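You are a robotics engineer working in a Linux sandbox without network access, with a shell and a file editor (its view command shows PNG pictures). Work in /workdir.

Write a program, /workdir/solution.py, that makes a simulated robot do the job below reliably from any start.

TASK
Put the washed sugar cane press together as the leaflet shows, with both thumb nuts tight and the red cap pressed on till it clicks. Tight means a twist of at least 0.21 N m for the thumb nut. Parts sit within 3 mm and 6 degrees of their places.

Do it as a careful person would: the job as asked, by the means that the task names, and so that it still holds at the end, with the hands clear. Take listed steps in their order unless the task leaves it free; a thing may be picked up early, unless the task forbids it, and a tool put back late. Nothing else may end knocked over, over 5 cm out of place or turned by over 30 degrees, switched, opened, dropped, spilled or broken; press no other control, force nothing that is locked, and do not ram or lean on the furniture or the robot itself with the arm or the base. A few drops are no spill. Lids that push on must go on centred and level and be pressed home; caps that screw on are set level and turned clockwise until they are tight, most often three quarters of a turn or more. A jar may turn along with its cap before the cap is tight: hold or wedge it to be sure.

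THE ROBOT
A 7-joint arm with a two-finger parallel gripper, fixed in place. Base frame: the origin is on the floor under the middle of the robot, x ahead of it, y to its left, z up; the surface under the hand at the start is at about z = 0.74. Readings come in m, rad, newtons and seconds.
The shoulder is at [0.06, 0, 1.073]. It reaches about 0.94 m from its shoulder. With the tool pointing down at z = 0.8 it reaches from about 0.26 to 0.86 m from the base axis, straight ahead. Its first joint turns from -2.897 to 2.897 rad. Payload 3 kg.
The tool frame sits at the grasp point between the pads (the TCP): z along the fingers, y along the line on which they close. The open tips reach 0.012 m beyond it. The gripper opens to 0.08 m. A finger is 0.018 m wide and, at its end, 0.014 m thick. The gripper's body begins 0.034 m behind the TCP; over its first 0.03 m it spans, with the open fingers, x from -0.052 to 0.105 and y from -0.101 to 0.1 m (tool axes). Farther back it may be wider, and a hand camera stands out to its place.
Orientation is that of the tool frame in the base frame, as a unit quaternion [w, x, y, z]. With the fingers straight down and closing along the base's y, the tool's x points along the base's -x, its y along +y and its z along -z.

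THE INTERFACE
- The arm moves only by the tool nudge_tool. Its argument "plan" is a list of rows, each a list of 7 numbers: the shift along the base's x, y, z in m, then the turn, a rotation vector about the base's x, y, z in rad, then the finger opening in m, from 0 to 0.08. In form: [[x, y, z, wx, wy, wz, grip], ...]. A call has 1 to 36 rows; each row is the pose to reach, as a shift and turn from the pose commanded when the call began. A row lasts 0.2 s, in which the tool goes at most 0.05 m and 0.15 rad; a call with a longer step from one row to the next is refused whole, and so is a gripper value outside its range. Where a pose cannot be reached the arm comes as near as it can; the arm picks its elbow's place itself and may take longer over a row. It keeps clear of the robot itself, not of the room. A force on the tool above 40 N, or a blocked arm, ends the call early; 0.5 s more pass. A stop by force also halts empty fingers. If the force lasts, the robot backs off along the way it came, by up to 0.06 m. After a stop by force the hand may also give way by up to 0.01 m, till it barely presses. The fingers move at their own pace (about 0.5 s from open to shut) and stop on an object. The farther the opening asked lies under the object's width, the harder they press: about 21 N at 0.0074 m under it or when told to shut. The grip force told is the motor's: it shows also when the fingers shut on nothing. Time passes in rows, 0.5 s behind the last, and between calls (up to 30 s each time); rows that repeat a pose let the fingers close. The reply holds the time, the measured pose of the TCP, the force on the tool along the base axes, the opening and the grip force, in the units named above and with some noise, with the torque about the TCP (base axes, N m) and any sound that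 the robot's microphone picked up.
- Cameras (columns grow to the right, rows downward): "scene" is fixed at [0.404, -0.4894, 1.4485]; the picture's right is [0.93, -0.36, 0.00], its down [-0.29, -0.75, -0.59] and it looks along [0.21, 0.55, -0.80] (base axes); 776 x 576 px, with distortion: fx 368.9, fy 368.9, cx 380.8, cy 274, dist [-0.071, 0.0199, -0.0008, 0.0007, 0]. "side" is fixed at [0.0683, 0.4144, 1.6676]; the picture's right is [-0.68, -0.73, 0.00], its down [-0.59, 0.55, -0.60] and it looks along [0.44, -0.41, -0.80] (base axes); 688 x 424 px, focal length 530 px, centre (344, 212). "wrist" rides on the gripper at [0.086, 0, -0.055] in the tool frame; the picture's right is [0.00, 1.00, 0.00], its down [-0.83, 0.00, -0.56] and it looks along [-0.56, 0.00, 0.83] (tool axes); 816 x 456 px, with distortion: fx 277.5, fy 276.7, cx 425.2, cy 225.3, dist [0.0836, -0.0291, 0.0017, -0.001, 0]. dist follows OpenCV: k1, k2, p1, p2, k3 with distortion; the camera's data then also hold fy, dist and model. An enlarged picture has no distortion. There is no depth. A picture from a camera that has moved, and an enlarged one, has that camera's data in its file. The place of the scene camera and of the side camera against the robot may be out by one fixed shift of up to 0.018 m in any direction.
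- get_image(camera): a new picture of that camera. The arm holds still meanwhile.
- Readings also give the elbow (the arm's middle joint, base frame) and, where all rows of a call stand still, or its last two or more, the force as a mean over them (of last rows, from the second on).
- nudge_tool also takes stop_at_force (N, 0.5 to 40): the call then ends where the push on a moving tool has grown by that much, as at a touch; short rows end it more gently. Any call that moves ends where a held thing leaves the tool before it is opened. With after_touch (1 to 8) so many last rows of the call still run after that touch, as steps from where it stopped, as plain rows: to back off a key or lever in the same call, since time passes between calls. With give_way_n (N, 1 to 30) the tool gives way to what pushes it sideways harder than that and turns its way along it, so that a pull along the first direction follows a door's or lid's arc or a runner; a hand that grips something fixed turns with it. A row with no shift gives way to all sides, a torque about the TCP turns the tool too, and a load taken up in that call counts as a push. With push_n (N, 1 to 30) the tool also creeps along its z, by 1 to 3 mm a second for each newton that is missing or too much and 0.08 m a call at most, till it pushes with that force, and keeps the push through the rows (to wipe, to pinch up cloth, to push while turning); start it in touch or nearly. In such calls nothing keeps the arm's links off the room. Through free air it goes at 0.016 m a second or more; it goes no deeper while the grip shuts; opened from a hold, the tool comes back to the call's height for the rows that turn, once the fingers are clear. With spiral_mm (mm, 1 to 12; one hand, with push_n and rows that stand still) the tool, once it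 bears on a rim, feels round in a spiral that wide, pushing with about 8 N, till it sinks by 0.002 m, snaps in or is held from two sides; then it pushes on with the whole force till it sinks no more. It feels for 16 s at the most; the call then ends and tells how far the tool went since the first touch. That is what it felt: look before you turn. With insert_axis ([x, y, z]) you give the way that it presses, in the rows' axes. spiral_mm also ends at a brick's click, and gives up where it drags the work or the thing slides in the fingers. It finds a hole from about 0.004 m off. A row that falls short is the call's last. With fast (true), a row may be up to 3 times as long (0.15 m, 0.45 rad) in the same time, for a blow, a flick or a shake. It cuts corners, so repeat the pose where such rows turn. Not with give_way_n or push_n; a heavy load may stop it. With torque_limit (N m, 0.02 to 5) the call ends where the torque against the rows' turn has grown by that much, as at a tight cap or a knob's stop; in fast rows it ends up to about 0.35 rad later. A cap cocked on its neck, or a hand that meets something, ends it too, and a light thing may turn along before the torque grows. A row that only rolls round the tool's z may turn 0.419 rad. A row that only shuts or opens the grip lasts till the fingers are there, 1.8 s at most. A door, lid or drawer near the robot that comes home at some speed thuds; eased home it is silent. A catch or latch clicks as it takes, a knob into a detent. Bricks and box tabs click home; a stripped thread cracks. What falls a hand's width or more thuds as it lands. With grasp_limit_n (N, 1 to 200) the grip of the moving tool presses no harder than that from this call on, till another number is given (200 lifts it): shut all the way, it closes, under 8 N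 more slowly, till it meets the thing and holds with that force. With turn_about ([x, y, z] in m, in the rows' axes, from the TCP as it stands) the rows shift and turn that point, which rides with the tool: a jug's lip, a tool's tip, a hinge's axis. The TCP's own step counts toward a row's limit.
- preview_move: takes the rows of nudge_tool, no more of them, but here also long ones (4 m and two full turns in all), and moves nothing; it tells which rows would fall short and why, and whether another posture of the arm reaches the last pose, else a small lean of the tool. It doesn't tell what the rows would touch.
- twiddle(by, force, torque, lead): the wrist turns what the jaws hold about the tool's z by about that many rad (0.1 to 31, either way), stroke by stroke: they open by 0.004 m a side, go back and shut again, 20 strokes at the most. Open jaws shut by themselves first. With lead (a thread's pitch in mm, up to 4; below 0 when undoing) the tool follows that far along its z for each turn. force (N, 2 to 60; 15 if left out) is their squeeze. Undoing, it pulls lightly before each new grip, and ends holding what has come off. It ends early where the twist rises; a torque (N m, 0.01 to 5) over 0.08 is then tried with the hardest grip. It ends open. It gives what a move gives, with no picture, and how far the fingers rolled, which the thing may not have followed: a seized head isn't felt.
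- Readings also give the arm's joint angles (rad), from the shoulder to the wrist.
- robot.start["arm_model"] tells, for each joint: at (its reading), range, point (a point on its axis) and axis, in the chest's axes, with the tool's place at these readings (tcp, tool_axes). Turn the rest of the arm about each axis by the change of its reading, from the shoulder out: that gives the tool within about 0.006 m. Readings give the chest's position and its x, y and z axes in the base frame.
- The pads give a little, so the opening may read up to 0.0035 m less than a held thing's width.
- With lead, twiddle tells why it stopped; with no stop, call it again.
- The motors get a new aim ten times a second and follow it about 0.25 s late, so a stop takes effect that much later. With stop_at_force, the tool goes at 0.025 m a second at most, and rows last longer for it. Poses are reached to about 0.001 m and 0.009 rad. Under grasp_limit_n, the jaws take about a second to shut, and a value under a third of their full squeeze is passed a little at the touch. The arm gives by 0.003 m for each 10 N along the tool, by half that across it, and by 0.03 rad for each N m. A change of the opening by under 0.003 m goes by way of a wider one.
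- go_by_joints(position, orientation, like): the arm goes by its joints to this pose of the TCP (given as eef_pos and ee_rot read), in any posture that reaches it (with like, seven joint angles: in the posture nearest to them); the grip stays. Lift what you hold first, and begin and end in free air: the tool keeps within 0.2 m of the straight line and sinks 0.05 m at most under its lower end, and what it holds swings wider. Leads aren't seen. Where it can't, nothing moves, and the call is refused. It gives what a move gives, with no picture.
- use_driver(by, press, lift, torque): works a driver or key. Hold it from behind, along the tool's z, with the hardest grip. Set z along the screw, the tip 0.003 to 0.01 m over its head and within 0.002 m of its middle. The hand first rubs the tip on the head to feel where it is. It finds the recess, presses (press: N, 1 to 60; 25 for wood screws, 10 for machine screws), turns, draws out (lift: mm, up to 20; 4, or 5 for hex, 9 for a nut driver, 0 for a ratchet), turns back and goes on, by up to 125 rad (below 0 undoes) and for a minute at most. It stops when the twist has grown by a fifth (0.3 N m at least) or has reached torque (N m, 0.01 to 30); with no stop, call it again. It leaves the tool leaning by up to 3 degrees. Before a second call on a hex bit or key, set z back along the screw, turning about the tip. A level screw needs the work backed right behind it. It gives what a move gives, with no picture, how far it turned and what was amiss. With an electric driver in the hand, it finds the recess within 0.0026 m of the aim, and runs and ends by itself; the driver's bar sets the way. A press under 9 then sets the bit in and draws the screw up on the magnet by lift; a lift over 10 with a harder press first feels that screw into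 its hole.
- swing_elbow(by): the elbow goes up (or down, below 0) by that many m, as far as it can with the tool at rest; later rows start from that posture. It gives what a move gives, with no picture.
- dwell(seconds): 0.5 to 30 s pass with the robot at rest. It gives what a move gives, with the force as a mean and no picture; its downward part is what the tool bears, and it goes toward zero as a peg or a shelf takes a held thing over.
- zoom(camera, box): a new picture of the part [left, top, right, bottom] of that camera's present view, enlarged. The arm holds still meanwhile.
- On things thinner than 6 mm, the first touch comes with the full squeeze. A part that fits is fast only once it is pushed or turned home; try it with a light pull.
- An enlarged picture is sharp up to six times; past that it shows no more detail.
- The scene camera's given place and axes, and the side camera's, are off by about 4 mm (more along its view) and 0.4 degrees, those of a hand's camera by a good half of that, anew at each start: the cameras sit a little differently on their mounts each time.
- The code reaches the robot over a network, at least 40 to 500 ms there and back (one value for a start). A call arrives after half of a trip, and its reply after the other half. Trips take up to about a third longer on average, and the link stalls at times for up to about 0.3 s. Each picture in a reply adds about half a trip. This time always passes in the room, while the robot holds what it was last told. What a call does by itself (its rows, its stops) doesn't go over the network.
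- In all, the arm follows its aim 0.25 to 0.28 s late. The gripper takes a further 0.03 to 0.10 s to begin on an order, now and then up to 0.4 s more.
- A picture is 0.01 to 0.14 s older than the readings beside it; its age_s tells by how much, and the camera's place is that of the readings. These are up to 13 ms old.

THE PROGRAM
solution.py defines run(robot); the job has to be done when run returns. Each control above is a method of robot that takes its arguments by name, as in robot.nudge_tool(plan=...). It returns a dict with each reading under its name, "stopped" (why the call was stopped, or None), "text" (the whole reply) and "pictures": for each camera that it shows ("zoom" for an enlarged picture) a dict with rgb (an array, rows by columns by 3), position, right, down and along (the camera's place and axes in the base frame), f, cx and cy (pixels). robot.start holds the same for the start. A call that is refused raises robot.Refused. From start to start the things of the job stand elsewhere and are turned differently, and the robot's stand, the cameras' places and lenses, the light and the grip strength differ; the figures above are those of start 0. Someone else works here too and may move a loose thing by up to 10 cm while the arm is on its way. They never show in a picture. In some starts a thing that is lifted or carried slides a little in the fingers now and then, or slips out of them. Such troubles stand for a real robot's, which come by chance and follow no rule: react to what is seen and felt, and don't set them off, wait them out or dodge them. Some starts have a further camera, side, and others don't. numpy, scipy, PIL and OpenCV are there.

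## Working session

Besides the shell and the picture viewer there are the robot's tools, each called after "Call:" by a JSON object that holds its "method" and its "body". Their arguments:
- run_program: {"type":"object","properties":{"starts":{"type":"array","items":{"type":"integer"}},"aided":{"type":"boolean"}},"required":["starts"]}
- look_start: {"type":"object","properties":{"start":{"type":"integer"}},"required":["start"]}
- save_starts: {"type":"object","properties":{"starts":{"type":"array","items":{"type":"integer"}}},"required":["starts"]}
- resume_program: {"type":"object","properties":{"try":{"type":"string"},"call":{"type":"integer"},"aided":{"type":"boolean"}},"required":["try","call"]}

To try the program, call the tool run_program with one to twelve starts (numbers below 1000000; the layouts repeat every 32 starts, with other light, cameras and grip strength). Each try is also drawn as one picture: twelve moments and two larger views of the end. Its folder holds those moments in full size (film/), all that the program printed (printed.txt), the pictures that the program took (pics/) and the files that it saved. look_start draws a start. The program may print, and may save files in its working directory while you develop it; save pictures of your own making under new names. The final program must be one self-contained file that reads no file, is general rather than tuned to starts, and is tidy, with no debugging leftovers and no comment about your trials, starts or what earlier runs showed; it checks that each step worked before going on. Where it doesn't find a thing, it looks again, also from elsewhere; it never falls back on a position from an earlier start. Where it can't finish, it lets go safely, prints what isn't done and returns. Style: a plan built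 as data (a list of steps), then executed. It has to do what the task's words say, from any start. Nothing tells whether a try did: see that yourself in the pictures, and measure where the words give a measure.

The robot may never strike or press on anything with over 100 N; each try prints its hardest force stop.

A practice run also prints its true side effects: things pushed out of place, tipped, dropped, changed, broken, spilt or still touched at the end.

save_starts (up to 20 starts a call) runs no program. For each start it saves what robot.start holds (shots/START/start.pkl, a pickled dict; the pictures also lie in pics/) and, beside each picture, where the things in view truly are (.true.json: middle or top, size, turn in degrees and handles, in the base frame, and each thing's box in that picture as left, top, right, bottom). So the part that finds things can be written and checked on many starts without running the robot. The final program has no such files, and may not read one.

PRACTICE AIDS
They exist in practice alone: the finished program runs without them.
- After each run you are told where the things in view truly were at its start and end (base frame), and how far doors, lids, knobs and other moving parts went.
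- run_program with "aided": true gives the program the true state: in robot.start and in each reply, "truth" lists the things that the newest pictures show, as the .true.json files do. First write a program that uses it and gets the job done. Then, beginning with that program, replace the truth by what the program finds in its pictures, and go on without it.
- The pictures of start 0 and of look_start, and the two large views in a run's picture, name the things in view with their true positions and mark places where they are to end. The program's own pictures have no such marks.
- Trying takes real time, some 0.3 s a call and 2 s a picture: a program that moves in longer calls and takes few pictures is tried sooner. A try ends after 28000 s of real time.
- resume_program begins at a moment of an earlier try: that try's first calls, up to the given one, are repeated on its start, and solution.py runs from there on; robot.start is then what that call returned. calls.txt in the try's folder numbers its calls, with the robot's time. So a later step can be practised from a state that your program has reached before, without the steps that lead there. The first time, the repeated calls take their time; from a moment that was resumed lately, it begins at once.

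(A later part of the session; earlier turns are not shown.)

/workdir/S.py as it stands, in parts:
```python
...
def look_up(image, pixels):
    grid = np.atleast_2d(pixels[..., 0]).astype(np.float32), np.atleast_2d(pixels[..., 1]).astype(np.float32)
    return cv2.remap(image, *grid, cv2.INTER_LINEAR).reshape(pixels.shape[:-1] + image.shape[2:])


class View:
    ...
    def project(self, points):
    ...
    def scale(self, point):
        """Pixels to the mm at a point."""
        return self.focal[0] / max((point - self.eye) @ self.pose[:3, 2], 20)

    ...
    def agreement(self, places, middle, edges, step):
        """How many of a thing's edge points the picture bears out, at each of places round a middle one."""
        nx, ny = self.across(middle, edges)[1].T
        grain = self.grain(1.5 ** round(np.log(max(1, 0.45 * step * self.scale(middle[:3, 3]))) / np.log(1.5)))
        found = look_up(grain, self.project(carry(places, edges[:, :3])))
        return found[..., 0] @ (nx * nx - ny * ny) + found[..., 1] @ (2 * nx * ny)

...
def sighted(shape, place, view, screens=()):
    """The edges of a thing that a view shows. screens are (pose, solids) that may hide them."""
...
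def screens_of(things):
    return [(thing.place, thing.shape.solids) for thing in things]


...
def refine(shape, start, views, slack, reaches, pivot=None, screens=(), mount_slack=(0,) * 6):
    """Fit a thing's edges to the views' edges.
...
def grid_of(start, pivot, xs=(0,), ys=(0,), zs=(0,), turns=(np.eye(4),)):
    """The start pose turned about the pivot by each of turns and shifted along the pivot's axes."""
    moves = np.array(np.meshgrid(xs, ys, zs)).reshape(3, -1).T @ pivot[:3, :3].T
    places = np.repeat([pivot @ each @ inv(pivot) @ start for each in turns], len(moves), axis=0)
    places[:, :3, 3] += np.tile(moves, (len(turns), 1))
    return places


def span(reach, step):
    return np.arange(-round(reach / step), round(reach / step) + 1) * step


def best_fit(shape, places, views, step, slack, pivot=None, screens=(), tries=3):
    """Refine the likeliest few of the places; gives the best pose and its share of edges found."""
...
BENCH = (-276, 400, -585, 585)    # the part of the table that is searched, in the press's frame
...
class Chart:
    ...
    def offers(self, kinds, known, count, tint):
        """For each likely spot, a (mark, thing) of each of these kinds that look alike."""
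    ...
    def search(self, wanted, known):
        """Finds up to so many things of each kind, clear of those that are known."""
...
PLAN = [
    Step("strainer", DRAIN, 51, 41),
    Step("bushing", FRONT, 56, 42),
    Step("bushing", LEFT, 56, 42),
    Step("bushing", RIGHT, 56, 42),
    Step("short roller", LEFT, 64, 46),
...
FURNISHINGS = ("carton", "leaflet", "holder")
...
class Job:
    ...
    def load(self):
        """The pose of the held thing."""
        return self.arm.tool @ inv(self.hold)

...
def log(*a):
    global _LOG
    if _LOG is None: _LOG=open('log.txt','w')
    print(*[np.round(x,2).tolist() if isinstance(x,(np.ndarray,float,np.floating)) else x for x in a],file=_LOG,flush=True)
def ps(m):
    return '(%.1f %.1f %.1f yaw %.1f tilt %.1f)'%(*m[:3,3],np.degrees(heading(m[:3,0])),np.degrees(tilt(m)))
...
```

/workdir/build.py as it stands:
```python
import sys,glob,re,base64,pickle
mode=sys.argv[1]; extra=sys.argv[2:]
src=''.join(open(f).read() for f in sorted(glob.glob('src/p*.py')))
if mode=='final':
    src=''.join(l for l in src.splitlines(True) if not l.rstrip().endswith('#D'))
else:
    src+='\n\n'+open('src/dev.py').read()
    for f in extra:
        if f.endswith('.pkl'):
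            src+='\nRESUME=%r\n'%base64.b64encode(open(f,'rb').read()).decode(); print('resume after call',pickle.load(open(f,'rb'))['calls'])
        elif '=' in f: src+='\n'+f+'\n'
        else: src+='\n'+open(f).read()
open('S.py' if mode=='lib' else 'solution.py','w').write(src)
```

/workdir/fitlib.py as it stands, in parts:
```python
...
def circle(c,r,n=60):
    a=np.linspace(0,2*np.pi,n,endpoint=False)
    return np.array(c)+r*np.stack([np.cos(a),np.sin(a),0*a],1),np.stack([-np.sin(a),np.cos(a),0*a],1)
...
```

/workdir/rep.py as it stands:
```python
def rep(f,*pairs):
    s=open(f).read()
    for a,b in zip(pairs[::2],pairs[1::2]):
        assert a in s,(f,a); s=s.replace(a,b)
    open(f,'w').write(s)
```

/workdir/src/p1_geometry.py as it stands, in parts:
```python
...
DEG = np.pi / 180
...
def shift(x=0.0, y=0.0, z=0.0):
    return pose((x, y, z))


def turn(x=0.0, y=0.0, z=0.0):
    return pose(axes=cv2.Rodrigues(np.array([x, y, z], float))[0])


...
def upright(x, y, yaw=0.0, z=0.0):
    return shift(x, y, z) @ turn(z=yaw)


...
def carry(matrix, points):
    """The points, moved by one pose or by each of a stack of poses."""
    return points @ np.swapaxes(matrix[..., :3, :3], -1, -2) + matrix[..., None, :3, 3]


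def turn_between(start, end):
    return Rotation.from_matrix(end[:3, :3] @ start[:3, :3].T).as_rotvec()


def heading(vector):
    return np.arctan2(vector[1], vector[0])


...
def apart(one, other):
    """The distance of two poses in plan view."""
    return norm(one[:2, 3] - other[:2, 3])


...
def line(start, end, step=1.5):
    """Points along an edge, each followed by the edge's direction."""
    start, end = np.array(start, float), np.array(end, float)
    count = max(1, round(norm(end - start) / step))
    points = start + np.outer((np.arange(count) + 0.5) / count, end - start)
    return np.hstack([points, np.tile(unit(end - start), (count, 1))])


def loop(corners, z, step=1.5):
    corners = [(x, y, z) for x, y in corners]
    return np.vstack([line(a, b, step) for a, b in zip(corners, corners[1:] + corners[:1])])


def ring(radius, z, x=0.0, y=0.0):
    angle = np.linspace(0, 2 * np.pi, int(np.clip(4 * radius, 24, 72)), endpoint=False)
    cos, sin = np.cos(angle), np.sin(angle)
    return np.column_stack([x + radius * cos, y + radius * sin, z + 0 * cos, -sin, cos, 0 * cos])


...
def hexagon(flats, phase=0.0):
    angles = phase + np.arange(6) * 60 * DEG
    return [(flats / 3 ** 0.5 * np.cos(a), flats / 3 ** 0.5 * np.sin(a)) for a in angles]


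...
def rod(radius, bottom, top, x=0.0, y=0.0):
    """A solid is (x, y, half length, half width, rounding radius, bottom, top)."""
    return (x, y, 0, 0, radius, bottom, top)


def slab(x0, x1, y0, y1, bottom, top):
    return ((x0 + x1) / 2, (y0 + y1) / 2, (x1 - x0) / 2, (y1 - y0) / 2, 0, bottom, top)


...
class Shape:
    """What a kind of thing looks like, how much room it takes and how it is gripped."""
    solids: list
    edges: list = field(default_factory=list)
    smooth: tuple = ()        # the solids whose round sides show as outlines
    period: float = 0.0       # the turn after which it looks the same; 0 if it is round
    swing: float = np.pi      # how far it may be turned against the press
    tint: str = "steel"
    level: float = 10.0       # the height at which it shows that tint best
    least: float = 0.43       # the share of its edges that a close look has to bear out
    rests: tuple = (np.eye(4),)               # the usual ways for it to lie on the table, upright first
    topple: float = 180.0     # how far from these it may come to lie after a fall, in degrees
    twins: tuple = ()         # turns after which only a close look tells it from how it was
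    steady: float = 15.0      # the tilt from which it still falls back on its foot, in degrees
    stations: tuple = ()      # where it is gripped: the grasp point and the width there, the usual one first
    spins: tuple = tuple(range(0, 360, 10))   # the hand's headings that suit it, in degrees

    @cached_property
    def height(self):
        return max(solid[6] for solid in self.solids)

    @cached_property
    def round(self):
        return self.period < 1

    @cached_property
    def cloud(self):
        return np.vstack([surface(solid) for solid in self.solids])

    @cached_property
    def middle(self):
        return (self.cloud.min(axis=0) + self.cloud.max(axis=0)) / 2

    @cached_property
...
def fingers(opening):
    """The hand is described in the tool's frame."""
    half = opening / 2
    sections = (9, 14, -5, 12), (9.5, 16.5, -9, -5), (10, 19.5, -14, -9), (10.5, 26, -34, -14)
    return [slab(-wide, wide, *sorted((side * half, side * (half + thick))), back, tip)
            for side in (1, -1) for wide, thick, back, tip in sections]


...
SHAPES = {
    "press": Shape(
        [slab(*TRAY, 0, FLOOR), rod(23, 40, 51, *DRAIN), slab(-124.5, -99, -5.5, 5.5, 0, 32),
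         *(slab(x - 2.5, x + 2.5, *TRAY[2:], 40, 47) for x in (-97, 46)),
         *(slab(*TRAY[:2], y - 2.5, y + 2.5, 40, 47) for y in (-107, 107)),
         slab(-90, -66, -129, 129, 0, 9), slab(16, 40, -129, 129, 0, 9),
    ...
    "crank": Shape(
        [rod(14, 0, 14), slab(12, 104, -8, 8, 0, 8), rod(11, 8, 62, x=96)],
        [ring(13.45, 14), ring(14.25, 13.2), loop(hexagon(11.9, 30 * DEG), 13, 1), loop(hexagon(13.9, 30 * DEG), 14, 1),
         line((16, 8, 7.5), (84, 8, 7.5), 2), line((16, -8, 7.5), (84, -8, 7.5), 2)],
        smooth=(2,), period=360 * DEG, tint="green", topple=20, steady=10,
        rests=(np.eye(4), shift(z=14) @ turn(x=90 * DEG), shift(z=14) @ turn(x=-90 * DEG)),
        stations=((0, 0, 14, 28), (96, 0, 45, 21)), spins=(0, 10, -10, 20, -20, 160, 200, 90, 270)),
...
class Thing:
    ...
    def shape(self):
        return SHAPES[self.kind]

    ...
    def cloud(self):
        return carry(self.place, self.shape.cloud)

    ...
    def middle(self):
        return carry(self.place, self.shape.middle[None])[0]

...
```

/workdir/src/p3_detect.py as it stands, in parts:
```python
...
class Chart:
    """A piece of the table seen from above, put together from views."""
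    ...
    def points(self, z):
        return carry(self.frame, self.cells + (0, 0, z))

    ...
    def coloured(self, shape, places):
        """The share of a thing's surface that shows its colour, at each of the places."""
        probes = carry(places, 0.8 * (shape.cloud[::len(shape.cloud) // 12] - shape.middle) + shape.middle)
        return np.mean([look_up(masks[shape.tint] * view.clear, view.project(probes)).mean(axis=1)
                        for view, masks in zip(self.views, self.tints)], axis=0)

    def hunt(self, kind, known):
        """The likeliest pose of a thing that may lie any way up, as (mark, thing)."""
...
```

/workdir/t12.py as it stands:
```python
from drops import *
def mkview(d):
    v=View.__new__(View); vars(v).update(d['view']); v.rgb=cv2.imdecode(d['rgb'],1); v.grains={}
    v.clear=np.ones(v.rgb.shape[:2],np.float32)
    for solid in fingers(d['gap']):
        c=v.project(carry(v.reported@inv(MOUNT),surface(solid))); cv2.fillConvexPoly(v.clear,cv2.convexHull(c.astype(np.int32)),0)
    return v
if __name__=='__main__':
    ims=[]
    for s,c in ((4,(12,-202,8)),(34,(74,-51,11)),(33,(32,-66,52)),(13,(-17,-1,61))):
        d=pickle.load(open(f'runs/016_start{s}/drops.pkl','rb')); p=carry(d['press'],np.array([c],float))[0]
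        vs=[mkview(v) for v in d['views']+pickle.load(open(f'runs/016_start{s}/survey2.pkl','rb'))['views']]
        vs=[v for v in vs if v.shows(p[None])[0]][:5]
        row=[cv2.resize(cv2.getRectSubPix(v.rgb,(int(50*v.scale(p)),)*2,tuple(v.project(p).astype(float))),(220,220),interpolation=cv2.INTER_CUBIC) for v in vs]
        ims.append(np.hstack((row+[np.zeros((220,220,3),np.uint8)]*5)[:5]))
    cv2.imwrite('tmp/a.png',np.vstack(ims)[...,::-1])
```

```bash
cd /workdir; cp -r src src_bak_s10; python3 build.py lib; cat st.py | head -30; cat > tmp/c1.py <<'EOF'
import sys; sys.path.insert(0,'.')
from st import *
from t12 import mkview
def big(views,place,shape,size=520,dots=True,span_=1.15):
    out=[]
    for v in views:
        c=carry(place,shape.middle[None])[0]; k=size/(2*span_*shape.size*v.scale(c)); p0=v.project(c)
        im=cv2.warpAffine(cv2.cvtColor(v.rgb,cv2.COLOR_RGB2BGR),np.array([[k,0,size/2-k*p0[0]],[0,k,size/2-k*p0[1]]]),(size,size),flags=cv2.INTER_CUBIC)
        if dots:
            for p in (v.project(carry(place,sighted(shape,place,v)[:,:3]))-p0)*k+size/2: cv2.circle(im,(int(p[0]*16),int(p[1]*16)),14,(0,0,255),-1,cv2.LINE_AA,4)
        out.append(im)
    return np.hstack(out)
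if __name__=='__main__':
    rows=[]
    for n in (4,5):
        d=pickle.load(open(f'runs/024_start154/hunt{n}.pkl','rb')); views=[mkview(v) for v in d['views']]
        print([v.size for v in views]); rows.append(big(views,d['fits'][0][2],SHAPES['crank'],600,dots=False))
    cv2.imwrite('tmp/a.png',np.vstack(rows))
EOF
python3 tmp/c1.py; ls runs/*/hunt*.pkl | wc -l; grep -l "hunt.* crank" runs/*/log.txt
```

```text
from t10 import *
def state(run,s,n=None):
    fs=sorted(glob.glob(f'runs/{run}_start{s}/survey*.pkl'),key=lambda f:int(f.split('survey')[1][:-4])); d=pickle.load(open(fs[-1] if n is None else fs[n-1],'rb'))
    return [Thing(*t) for t in d['things']],d['press']
def why(room,tool,op): return [(t.kind,round(Room([t]).near(fingers(op),tool)),round(Room([t]).near(PALM,tool)),round(Room([t]).clearance(tool,op))) for t in room.things if Room([t]).clearance(tool,op)<3]
[array([816, 453]), array([816, 453]), array([816, 453])]
[array([816, 453]), array([816, 453]), array([816, 453])]
614
runs/018_start75/log.txt
runs/018_start79/log.txt
runs/021_start22/log.txt
runs/021_start24/log.txt
runs/022_start104/log.txt
runs/022_start98/log.txt
runs/022_start99/log.txt
runs/024_start140/log.txt
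runs/024_start152/log.txt
runs/024_start154/log.txt
```

View /workdir/tmp/a.png

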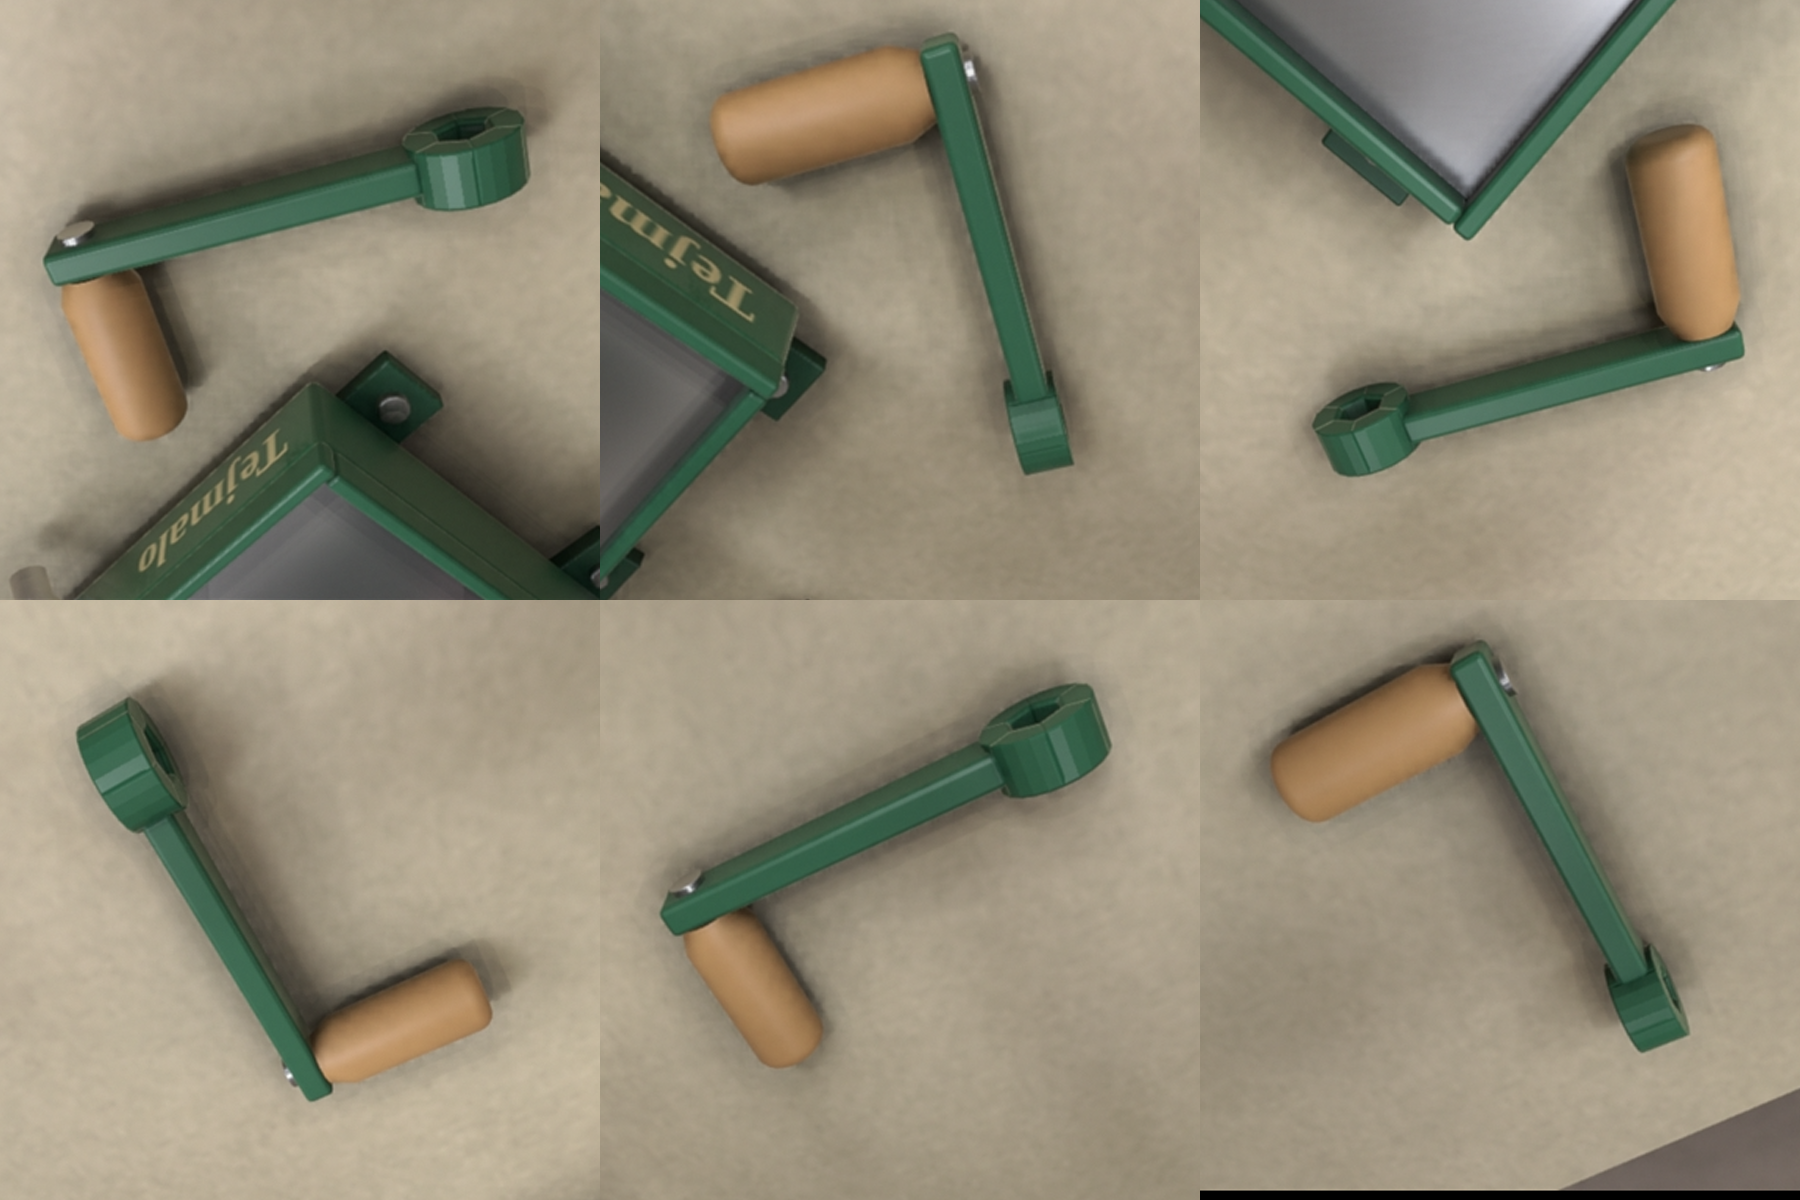

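```bash
cd /workdir; cat > tmp/c2.py <<'EOF'
import sys; sys.path.insert(0,'.'); sys.path.insert(0,'tmp')
from c1 import *
from scipy.optimize import minimize
def make(p):
    w,z0,z1,x1,hx,hr,h0,h1,top,tr=p
    return Shape([rod(14,0,14),slab(12,x1,-w,w,z0,z1),rod(hr,h0,h1,x=hx)],
      [ring(13.45,14),ring(14.25,13.2),ring(14.25,0.8),loop(hexagon(11.9,30*DEG),13,1),loop(hexagon(13.9,30*DEG),14,1),loop(hexagon(13.9,30*DEG),0,1),
       *(line((14,y,z),(x1,y,z),2) for y in(w,-w) for z in (z0,z1)),*(line((x1,-w,z),(x1,w,z),1) for z in (z0,z1)),*(line((x1,y,z0),(x1,y,z1),1) for y in (w,-w)),ring(tr,top,hx)],smooth=(0,2),period=2*np.pi)
p=np.array([8,3,11,104,96,11,18,58,61,8.5])
sets=[]
for n in (4,5):
    d=pickle.load(open(f'runs/024_start154/hunt{n}.pkl','rb')); sets.append([[mkview(v) for v in d['views']],d['fits'][0][2]])
def score(p,sets):
    sh=make(p); s=0
    for views,place in sets:
        for v in views:
            e=sighted(sh,place,v); s+=v.agreement(place,place,e,0.6)/len(e)
    return s/6
for it in range(4):
    sh=make(p)
    for s in sets:
        fits=[refine(sh,s[1]@shift(*np.random.randn(3)*(2 if it<2 else 0.5)*(k>0))@turn(x=0.1*np.random.randn()*(k>0)),s[0],(3,3,3,.2,.2,.1),(4,3,2,1.5,1,.7,.5)[2*(it>1):])[0] for k in range(8)]
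        s[1]=max(fits,key=lambda f:score(p,[[s[0],f]]))
    for i in range(len(p)):
        c=[p+d*(np.arange(len(p))==i) for d in np.arange(-3,3.1,0.25)*(1 if i not in(6,7) else 0)]
        p=max(c,key=lambda q:score(q,sets))
    print(p,score(p,sets),[ (np.round(s[1][:3,3],1),np.round(s[1][2,:3],3)) for s in sets])
cv2.imwrite('tmp/a.png',np.vstack([big(v,pl,make(p),600) for v,pl in sets]))
pickle.dump([s[1] for s in sets],open('tmp/c2.pkl','wb'))
EOF
export OMP_NUM_THREADS=1 OPENBLAS_NUM_THREADS=1; timeout 500 python3 tmp/c2.py
```

```text
[  8.25   3.    11.5  104.5   96.    11.    18.    58.    61.75   8.  ] 0.5182324908805735 [(array([299.1, 461. ,  14.3]), array([-0.041, -0.999,  0.021])), (array([173.9, 458.8,  13.5]), array([ 0.   , -0.998, -0.065]))]
[  7.5    3.    11.25 105.    96.    11.    18.    58.    62.25   7.  ] 0.5687898582160008 [(array([299.1, 461.1,  14.2]), array([-0.045, -0.998,  0.036])), (array([174.6, 459. ,  13.5]), array([-0.018, -1.   , -0.008]))]
[  7.25   3.    11.   105.    96.    11.    18.    58.    62.5    7.  ] 0.580504727279159 [(array([299. , 461.1,  14.2]), array([-0.033, -0.999,  0.013])), (array([174.7, 458.8,  14.5]), array([-0.044, -0.998, -0.038]))]
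[  7.5    2.75  11.   105.    96.    11.    18.    58.    62.25   7.5 ] 0.5822543007327486 [(array([299. , 461.1,  14.4]), array([-0.032, -0.999,  0.004])), (array([174.7, 458.8,  14.4]), array([-0.046, -0.998, -0.037]))]
```

View /workdir/tmp/a.png

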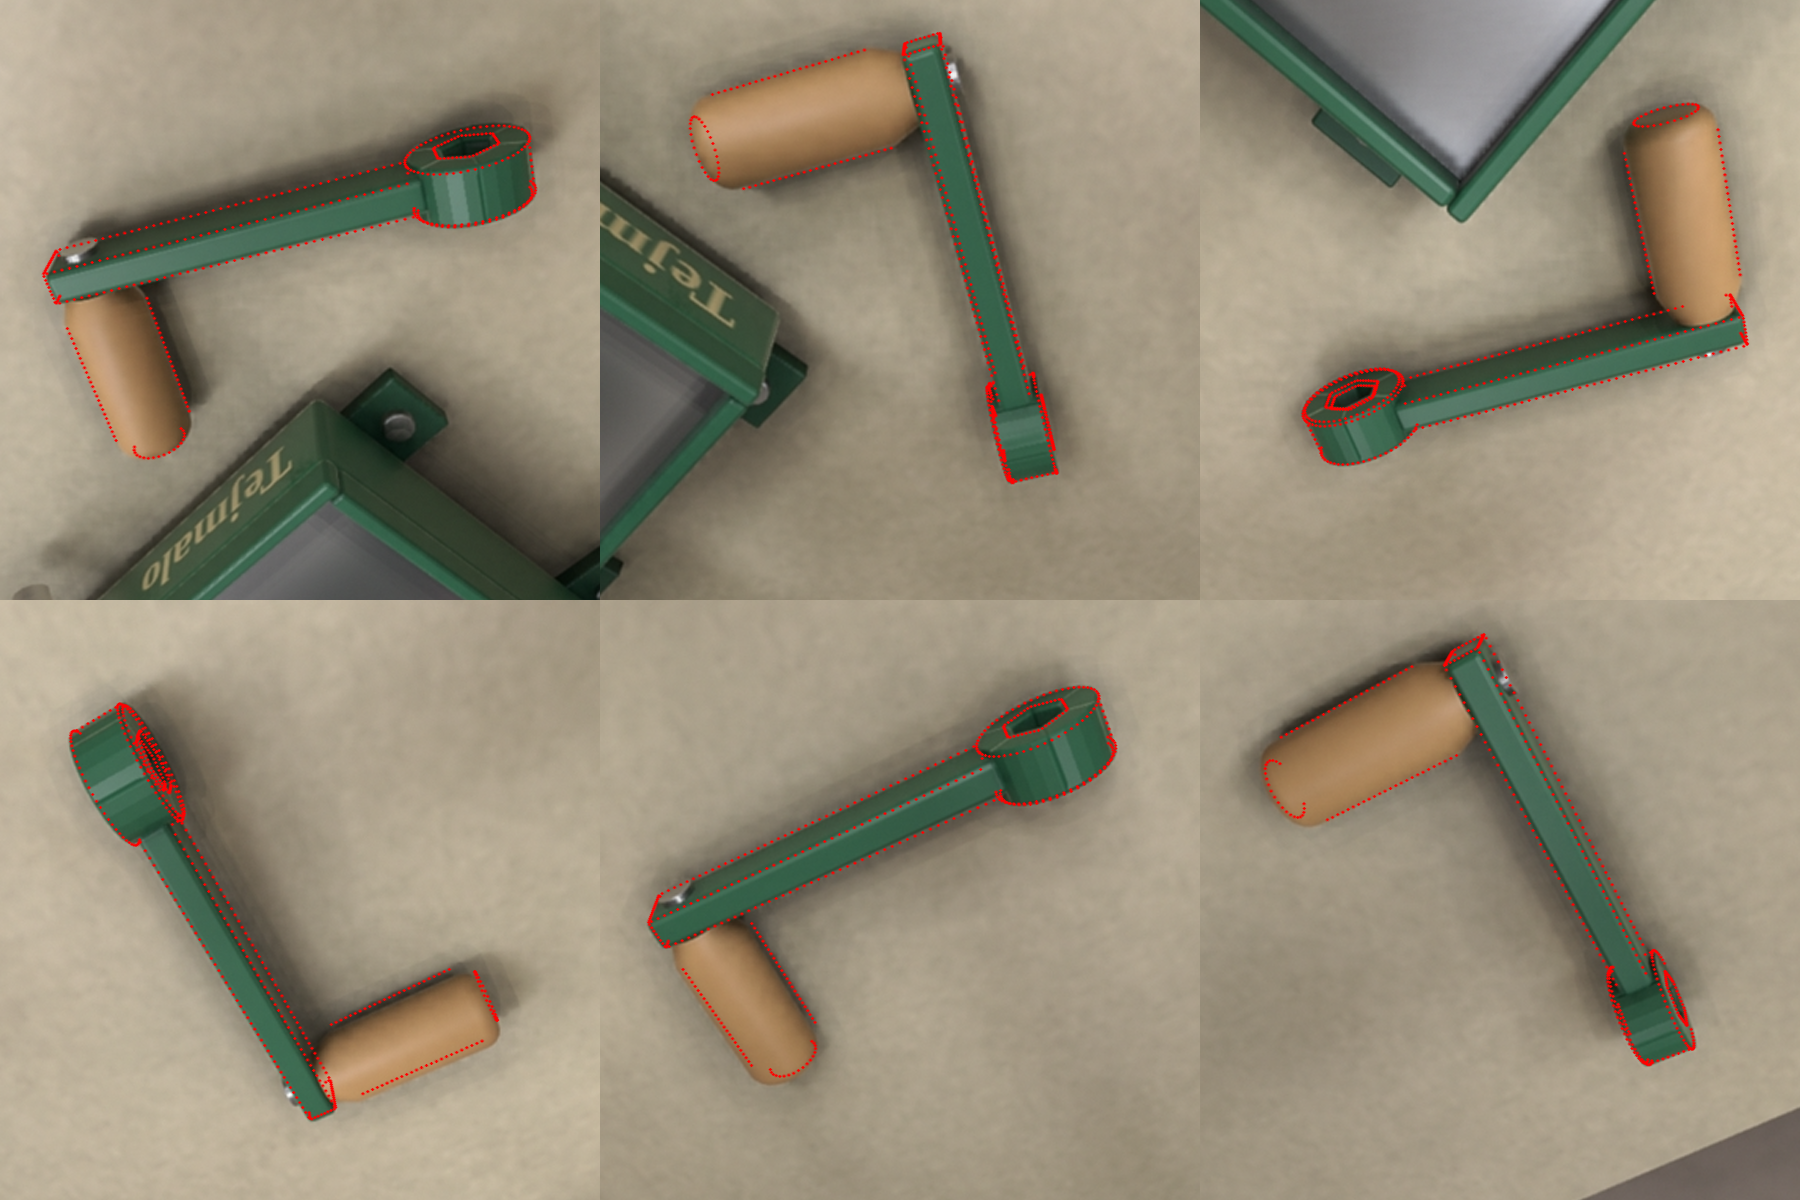

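```bash
cd /workdir; cat > tmp/e1.py <<'EOF'
import sys; sys.path.insert(0,'.')
from rep import rep
rep('src/p1_geometry.py',
'''        [rod(14, 0, 14), slab(12, 104, -8, 8, 0, 8), rod(11, 8, 62, x=96)],
        [ring(13.45, 14), ring(14.25, 13.2), loop(hexagon(11.9, 30 * DEG), 13, 1), loop(hexagon(13.9, 30 * DEG), 14, 1),
         line((16, 8, 7.5), (84, 8, 7.5), 2), line((16, -8, 7.5), (84, -8, 7.5), 2)],
        smooth=(2,), period=360 * DEG, tint="green", topple=20, steady=10,
''','''        [rod(14, 0, 14), slab(12, 105, -7.6, 7.6, 3, 11), rod(11, 16, 59, x=96), rod(8.5, 11, 62, x=96)],
        [ring(13.45, 14), ring(14.25, 13.2), ring(14.25, 0.8),
         loop(hexagon(11.9, 30 * DEG), 13, 1), loop(hexagon(13.9, 30 * DEG), 14, 1),
         *(line((15, y, z), (104, y, z), 2) for y in (7.6, -7.6) for z in (3.3, 10.7))],
        smooth=(0, 2), period=360 * DEG, tint="green", topple=20, steady=10,
        patches=(("green", line((-8, 0, 7), (84, 0, 7), 12)), ("gold", line((96, 0, 26), (96, 0, 58), 8))),
''',
'''    level: float = 10.0       # the height at which it shows that tint best
''','''    level: float = 10.0       # the height at which it shows that tint best
    patches: tuple = ()       # if it has several tints: each of them, with points that show it
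''',
'''    @cached_property
    def core(self):
''','''    @cached_property
    def probes(self):
        """Its tints, each with a few points inside it that show it."""
        inside = 0.8 * (self.cloud[::len(self.cloud) // 12] - self.middle) + self.middle
        return [(tint, points[:, :3]) for tint, points in self.patches] or [(self.tint, inside)]

    @cached_property
    def core(self):
''')
rep('src/p3_detect.py',
'''        """The share of a thing's surface that shows its colour, at each of the places."""
        probes = carry(places, 0.8 * (shape.cloud[::len(shape.cloud) // 12] - shape.middle) + shape.middle)
        return np.mean([look_up(masks[shape.tint] * view.clear, view.project(probes)).mean(axis=1)
                        for view, masks in zip(self.views, self.tints)], axis=0)
''','''        """The share of a thing's surface that shows its colour, at each of the places."""
        shares = [[look_up(masks[tint] * view.clear, view.project(carry(places, probes))).mean(axis=1)
                   for view, masks in zip(self.views, self.tints)] for tint, probes in shape.probes]
        return np.mean(shares, axis=1).min(axis=0)
''')
EOF
python3 tmp/e1.py; python3 build.py lib; cat > tmp/c3.py <<'EOF'
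import sys; sys.path.insert(0,'.'); sys.path.insert(0,'tmp')
from c1 import *
ims=[]
for f in [f for g in sys.argv[2:] for f in sorted(glob.glob(g))]:
    d=pickle.load(open(f,'rb')); a,b=d['cells']
    if not d['fits']: continue
    m0,kind,p0=d['fits'][0]
    if kind!='crank': continue
    views=[mkview(v) for v in d['views']]; known=[Thing(*t) for t in d['known']]; t0=time.time()
    m,t=Chart(d['frame'],(a[0],b[0]+1,a[1],b[1]+1),views).hunt(kind,known)
    print(f[5:],'press' if b[0]-a[0]>130 else 'near','%.2f %s -> %.2f %s t%.0f'%(m0,ps(p0),m,t and ps(t.place),time.time()-t0),flush=True)
    if t:
        im=big(views,t.place,t.shape,220); cv2.putText(im,f[5:-4]+' %.2f'%m,(2,12),0,0.45,(255,0,255)); ims.append(im)
ims+=[0*ims[0]]*(-len(ims)%3)
cv2.imwrite(sys.argv[1],np.vstack([np.hstack(ims[i:i+3]) for i in range(0,len(ims),3)]))
EOF
export OMP_NUM_THREADS=1 OPENBLAS_NUM_THREADS=1
(timeout 560 python3 tmp/c3.py tmp/a.png 'runs/024_start154/hunt*.pkl' > tmp/o1.txt 2>&1 &  timeout 560 python3 tmp/c3.py tmp/b.png 'runs/018_start7[59]/hunt*.pkl' 'runs/021_start2[24]/hunt*.pkl' 'runs/022_start9[89]/hunt*.pkl' 'runs/022_start104/hunt*.pkl' 'runs/024_start1[45][02]/hunt*.pkl' > tmp/o2.txt 2>&1; wait); cat tmp/o1.txt tmp/o2.txt
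```

```text
024_start154/hunt1.pkl press 0.52 (299.2 462.0 14.9 yaw -78.9 tilt 92.1) -> 0.67 (299.5 461.1 14.8 yaw -78.7 tilt 90.0) t63
024_start154/hunt10.pkl press 0.64 (429.0 354.4 59.2 yaw 134.4 tilt 97.0) -> 0.31 (394.1 433.1 63.8 yaw 47.5 tilt 87.8) t68
024_start154/hunt11.pkl press 0.52 (453.2 325.2 59.4 yaw -39.5 tilt 82.2) -> 0.22 (395.9 431.6 59.8 yaw 53.3 tilt 84.0) t60
024_start154/hunt12.pkl near 0.48 (452.0 325.4 58.9 yaw -40.3 tilt 77.2) -> 0.00 None t9
024_start154/hunt13.pkl near 0.48 (450.0 323.8 63.0 yaw -40.6 tilt 87.3) -> 0.00 None t10
024_start154/hunt14.pkl near 0.49 (450.9 323.1 63.5 yaw -40.1 tilt 85.6) -> 0.00 None t10
024_start154/hunt15.pkl near 0.59 (461.8 317.5 60.2 yaw -43.3 tilt 87.8) -> 0.00 None t10
024_start154/hunt16.pkl near 0.45 (455.3 318.7 67.4 yaw -40.8 tilt 85.0) -> 0.00 None t10
024_start154/hunt17.pkl near 0.69 (460.8 318.6 64.6 yaw -42.3 tilt 86.7) -> 0.00 None t10
024_start154/hunt18.pkl press 0.62 (430.5 353.3 57.6 yaw 134.2 tilt 95.2) -> 0.33 (392.1 431.9 62.8 yaw 47.3 tilt 91.4) t68
024_start154/hunt19.pkl near 0.41 (417.6 355.7 48.9 yaw 128.7 tilt 107.0) -> -0.10 (467.6 375.6 149.4 yaw 111.6 tilt 21.0) t14
024_start154/hunt2.pkl near 0.45 (334.1 385.9 15.7 yaw 100.7 tilt 106.1) -> 0.47 (300.7 465.8 16.4 yaw -79.1 tilt 76.5) t18
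024_start154/hunt20.pkl press 0.50 (580.7 313.9 60.7 yaw 49.1 tilt 89.5) -> 0.24 (503.1 523.9 18.4 yaw 133.9 tilt 92.9) t71
024_start154/hunt21.pkl press 0.51 (454.0 324.7 52.5 yaw -40.9 tilt 83.4) -> 0.25 (507.5 530.2 18.0 yaw 144.7 tilt 108.2) t75
018_start75/hunt1.pkl press 0.68 (398.7 370.2 150.2 yaw -110.9 tilt 3.9) -> 0.76 (399.1 370.7 148.6 yaw -111.1 tilt 4.3) t66
018_start79/hunt1.pkl press 0.73 (593.8 -69.4 149.9 yaw -142.6 tilt 3.5) -> 0.53 (595.0 -67.1 152.2 yaw -142.2 tilt 7.1) t73
021_start22/hunt5.pkl press 0.45 (249.3 456.5 58.1 yaw 126.3 tilt 91.5) -> 0.24 (184.2 529.1 13.3 yaw 43.0 tilt 60.1) t58
021_start22/hunt6.pkl near 0.75 (12.3 559.7 0.9 yaw 2.9 tilt 0.9) -> 0.78 (12.7 559.7 0.0 yaw 2.9 tilt 0.0) t13
021_start22/hunt7.pkl press 0.53 (244.0 459.5 52.0 yaw 125.8 tilt 110.1) -> 0.20 (222.5 528.8 57.0 yaw 65.8 tilt 71.4) t62
021_start24/hunt13.pkl press 0.41 (474.1 469.2 66.4 yaw -132.2 tilt 86.4) -> 0.34 (430.7 399.5 54.0 yaw 46.8 tilt 90.0) t65
021_start24/hunt14.pkl near 0.77 (379.1 321.6 0.8 yaw -68.9 tilt 1.3) -> 0.78 (379.0 321.2 0.0 yaw -69.3 tilt 0.0) t23
021_start24/hunt15.pkl near 0.71 (241.4 384.7 0.7 yaw -76.4 tilt 1.3) -> 0.71 (240.7 383.8 0.0 yaw -76.6 tilt 0.0) t16
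022_start98/hunt10.pkl near 0.76 (300.2 408.4 1.0 yaw -170.0 tilt 3.4) -> 0.76 (299.8 408.5 1.6 yaw -170.3 tilt 2.9) t14
022_start98/hunt8.pkl press 0.51 (481.3 414.7 22.7 yaw -94.3 tilt 105.3) -> 0.28 (430.4 348.4 18.2 yaw -7.1 tilt 76.7) t59
022_start98/hunt9.pkl near 0.72 (393.5 337.9 1.0 yaw 170.1 tilt 1.1) -> 0.72 (393.0 338.2 0.0 yaw 170.0 tilt 0.0) t26
022_start99/hunt5.pkl press 0.68 (400.5 413.1 15.0 yaw -99.6 tilt 100.4) -> 0.67 (399.3 413.9 14.0 yaw -98.1 tilt 90.0) t67
```

```bash
cd /workdir; cat tmp/o1.txt tmp/o2.txt | wc -l; tail -3 tmp/o1.txt tmp/o2.txt | cut -c1-200; grep -n "patches" src/*.py; pgrep -af c3.py
```

```text
26
src/p1_geometry.py:193:    patches: tuple = ()       # if it has several tints: each of them, with points that show it
src/p1_geometry.py:226:        return [(tint, points[:, :3]) for tint, points in self.patches] or [(self.tint, inside)]
src/p1_geometry.py:344:        patches=(("green", line((-8, 0, 7), (84, 0, 7), 12)), ("gold", line((96, 0, 26), (96, 0, 58), 8))),tail: option used in invalid context -- 3
```

```bash
cd /workdir; export OMP_NUM_THREADS=1 OPENBLAS_NUM_THREADS=1; cat > tmp/c4.py <<'EOF'
import sys; sys.path.insert(0,'.'); sys.path.insert(0,'tmp')
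from c1 import *
import S
ALL=Counter([*FURNISHINGS,*(s.kind for s in PLAN)])
for f in [f for g in sys.argv[1:] for f in sorted(glob.glob(g))]:
    d=pickle.load(open(f,'rb')); views=[mkview(v) for v in d['views']]; t0=time.time()
    old=[Thing(*t) for t in d['things']]; known=[t for t in old if t.kind!='crank']
    ch=Chart(d['press'],BENCH,views); offers=sorted([o[0] for o in ch.offers(['crank'],known,1,'green')],key=lambda o:-o[0])
    print(f[5:-4],'t%.0f'%(time.time()-t0),'old',[ps(t.place) for t in old if t.kind=='crank'],'new',*['%.2f %s %+d'%(m,ps(t.place),t.place[2,1]) for m,t in offers[:2]],flush=True)
EOF
(timeout 280 python3 tmp/c4.py 'runs/024_start154/survey[1-6].pkl' > tmp/o1.txt 2>&1 & timeout 280 python3 tmp/c4.py 'runs/024_start15[0-2]/survey1.pkl' 'runs/024_start14[0-5]/survey1.pkl' > tmp/o2.txt 2>&1; wait); cat tmp/o1.txt tmp/o2.txt
```

```text
024_start154/survey1 t10 old ['(259.8 401.6 0.0 yaw -53.2 tilt 0.0)'] new 0.99 (259.7 401.7 0.0 yaw -53.1 tilt 0.0) +0 0.62 (215.3 579.3 14.0 yaw -39.6 tilt 90.0) -1
024_start154/survey2 t11 old ['(300.2 461.1 14.0 yaw -74.6 tilt 90.0)'] new 0.70 (299.4 461.7 14.0 yaw -77.1 tilt 90.0) +0 0.65 (313.0 464.2 14.0 yaw -76.9 tilt 90.0) +0
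024_start154/survey3 t10 old ['(286.2 451.2 14.0 yaw -70.6 tilt 90.0)'] new 0.74 (299.3 461.0 14.0 yaw -78.1 tilt 90.0) +0 0.68 (312.5 463.6 14.0 yaw -77.7 tilt 90.0) +0
024_start154/survey4 t9 old ['(172.3 354.2 14.0 yaw 128.8 tilt 90.0)'] new 0.79 (175.0 458.9 14.0 yaw 40.2 tilt 90.0) -1 0.62 (166.1 469.5 14.0 yaw 40.3 tilt 90.0) +1
024_start154/survey5 t11 old ['(209.5 356.8 14.0 yaw -50.6 tilt 90.0)'] new 0.80 (174.8 458.8 14.0 yaw 39.2 tilt 90.0) -1 0.65 (166.0 469.7 14.0 yaw 39.1 tilt 90.0) +1
024_start154/survey6 t8 old ['(251.0 513.8 14.0 yaw 44.5 tilt 90.0)'] new 0.77 (174.7 458.9 14.0 yaw 40.5 tilt 90.0) -1 0.64 (168.4 464.3 0.0 yaw 36.7 tilt 0.0) +0
024_start150/survey1 t9 old ['(-59.7 576.5 0.0 yaw 40.2 tilt 0.0)'] new 1.00 (-59.5 576.4 0.0 yaw 39.8 tilt 0.0) +0 0.53 (11.5 636.2 0.0 yaw -139.4 tilt 0.0) +0
024_start151/survey1 t9 old ['(261.2 376.2 0.0 yaw -72.8 tilt 0.0)'] new 0.99 (261.2 376.4 0.0 yaw -73.0 tilt 0.0) +0 0.61 (177.8 450.9 14.0 yaw -4.6 tilt 90.0) -1
024_start152/survey1 t9 old ['(450.8 281.8 0.0 yaw -69.0 tilt 0.0)'] new 0.96 (451.1 282.0 0.0 yaw -68.8 tilt 0.0) +0 0.64 (221.7 450.1 14.0 yaw 111.7 tilt 90.0) +1
024_start140/survey1 t10 old ['(325.5 364.7 0.0 yaw -104.4 tilt 0.0)'] new 0.91 (325.4 364.3 0.0 yaw -103.1 tilt 0.0) +0 0.58 (155.6 608.8 14.0 yaw 160.1 tilt 90.0) -1
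024_start141/survey1 t9 old ['(385.7 397.2 0.0 yaw -23.7 tilt 0.0)'] new 0.96 (385.6 396.9 0.0 yaw -23.8 tilt 0.0) +0 0.72 (378.1 127.8 14.0 yaw 99.8 tilt 90.0) +0
024_start142/survey1 t10 old ['(167.5 602.8 0.0 yaw -62.5 tilt 0.0)'] new 0.97 (167.4 602.8 0.0 yaw -62.5 tilt 0.0) +0 0.67 (208.4 636.2 14.0 yaw -42.7 tilt 90.0) -1
024_start143/survey1 t10 old ['(483.3 165.7 0.0 yaw 132.1 tilt 0.0)'] new 1.01 (483.3 165.7 0.0 yaw 132.2 tilt 0.0) +0 0.59 (610.1 242.9 14.0 yaw 99.3 tilt 90.0) +0
024_start145/survey1 t9 old ['(404.2 310.0 0.0 yaw -1.9 tilt 0.0)'] new 0.98 (404.0 309.8 0.0 yaw -2.9 tilt 0.0) +0 0.61 (504.9 304.7 0.0 yaw 177.5 tilt 0.0) +0
```

```bash
cd /workdir; export OMP_NUM_THREADS=1 OPENBLAS_NUM_THREADS=1; cat > tmp/c5.py <<'EOF'
import sys,re; sys.path.insert(0,'.'); sys.path.insert(0,'tmp')
from c1 import *
shape=SHAPES['crank']; res={}
for f in sorted(glob.glob('runs/02[34]_start*/fit0[3-9]*.pkl')):
    d=pickle.load(open(f,'rb'))
    if d['kind']!='crank': continue
    v=mkview(d); n=int(f[-7:-4]); old=float(re.search(r'fit%d \w+ ([\d.]+)'%n,open(f.rsplit('/',1)[0]+'/log.txt').read()).group(1))
    start=d['start']; things=[Thing(*t) for t in d['things'] if t[0]!='crank']; near=screens_of([t for t in things if apart(t.place,start)<200])
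    if d['name']=='hold':
        tool=d['frame']; step=1.0
        places=grid_of(start,tool,span(6,1),(0,),span(9,1),[turn(y=l*DEG) for l in span(12,2)])
        p,s=best_fit(shape,places,[v],step,(3,0.3,2,0.005,0.06,0.03),inv(start)@tool,[(tool,fingers(d['gap']))])
    elif d['name']=='check':
        places=grid_of(start,start,span(1,1),span(1,1),np.arange(-3,26),[turn(z=y*DEG) for y in span(12,3)])
        p,s=best_fit(shape,places,[v],1.0,(0.3,0.3,3,0.02,0.02,0.1),screens=near)
    else:
        pivot=upright(*carry(start,shape.middle[None])[0,:2],heading(start[:3,1])); yaws=np.concatenate([span(12.5,2.5),span(12.5,2.5)+180])
        places=grid_of(start,pivot,span(11,1.2),span(11,1.2),turns=[turn(z=y*DEG) for y in yaws])
        p,s=best_fit(shape,places,[v],1.2,(3,3,0,0,0,0.1),inv(start)@pivot,near)
    R=d['place'][:3,:3].T
    res.setdefault(d['name'],[]).append([old,s,*R@(p-d['place'])[:3,3],*np.degrees(R@turn_between(d['place'],p)),*R@(p-start)[:3,3],*np.degrees(R@turn_between(start,p)),*R@(d['place']-start)[:3,3],*np.degrees(R@turn_between(start,d['place']))])
np.set_printoptions(precision=2,suppress=True,linewidth=200)
for k,r in res.items():
    r=np.array(r); print(k,len(r),' old new | new-old | new-start | old-start')
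    for q in (0,10,50,90,100): print('  ',np.percentile(r,q,axis=0))
EOF
timeout 500 python3 tmp/c5.py
```

```text
inspect 22  old new | new-old | new-start | old-start
   [ 0.71  0.73 -1.08 -0.42  0.    0.    0.   -0.67 -1.32 -1.    0.    0.    0.   -1.31 -0.56 -1.05  0.    0.    0.   -1.15]
   [ 0.76  0.78 -0.69 -0.02  0.    0.    0.   -0.49 -0.78 -0.65  0.    0.    0.   -0.59 -0.48 -0.68  0.    0.    0.   -0.38]
   [ 0.81  0.83 -0.05  0.03  0.    0.    0.    0.01 -0.21 -0.12  0.    0.    0.    0.13 -0.13 -0.15  0.    0.    0.    0.01]
   [0.86 0.87 0.06 0.15 0.   0.   0.   0.44 0.7  0.62 0.   0.   0.   0.63 0.81 0.58 0.   0.   0.   0.86]
   [0.91 0.89 0.12 0.28 0.   0.   0.   0.59 1.1  1.08 0.   0.   0.   1.24 1.17 0.97 0.   0.   0.   1.43]
hold 23  old new | new-old | new-start | old-start
   [  0.6    0.56  -3.28 -11.73 -41.5   -7.   -19.32  -1.84  -1.71  -6.89 -19.72  -3.91 -10.67  -0.98 -12.35  -1.5   -6.44 -14.56  -1.09  -1.47]
   [ 0.79  0.84 -2.52 -0.12 -0.7  -0.18  0.   -0.96 -1.45 -0.22 -3.2  -0.22 -0.22 -0.55 -1.15 -0.91 -1.03 -0.34 -0.85 -1.04]
   [ 0.92  0.91 -0.69  0.2  -0.23  0.12  0.53  0.24 -0.16  0.04  0.11 -0.01  0.16  0.05  0.52 -0.2  -0.07 -0.06 -0.35 -0.22]
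   [0.96 0.95 0.29 0.82 1.82 0.44 1.04 1.37 0.48 0.43 0.97 0.11 0.56 0.68 1.73 0.46 0.86 0.08 1.2  0.82]
   [ 0.96  0.96 30.55  2.08  2.32 11.67  2.6   1.45 18.21  0.73  1.82  6.26 16.89  0.87  3.02  4.84 21.77  5.23 14.29  1.43]
check 21  old new | new-old | new-start | old-start
   [ 0.81  0.83 -2.1  -0.71 -2.41 -1.04 -0.93 -1.27 -1.04 -0.85 -0.03 -1.03  0.37 -4.56 -1.09 -1.06  0.   -0.72  0.14 -4.72]
   [ 0.83  0.84 -1.92 -0.16 -2.06 -0.64 -0.58 -0.61 -0.98 -0.76  0.02 -0.63  1.   -3.3  -0.07 -0.84  0.21 -0.61  0.38 -2.8 ]
   [ 0.85  0.87 -0.16  0.04 -0.18 -0.12  0.1   0.31 -0.07  0.04  1.12 -0.21  1.52 -0.16  0.94  0.02  1.7   0.13  1.44 -0.63]
   [0.9  0.9  0.13 0.66 0.77 0.21 0.87 1.23 1.04 0.79 2.   0.6  2.33 2.57 1.12 0.13 2.6  0.72 2.52 1.69]
   [0.91 0.92 1.   0.75 1.62 0.27 0.92 1.31 1.12 0.93 2.45 0.98 3.07 3.12 1.15 0.93 2.78 1.31 2.96 1.93]
```

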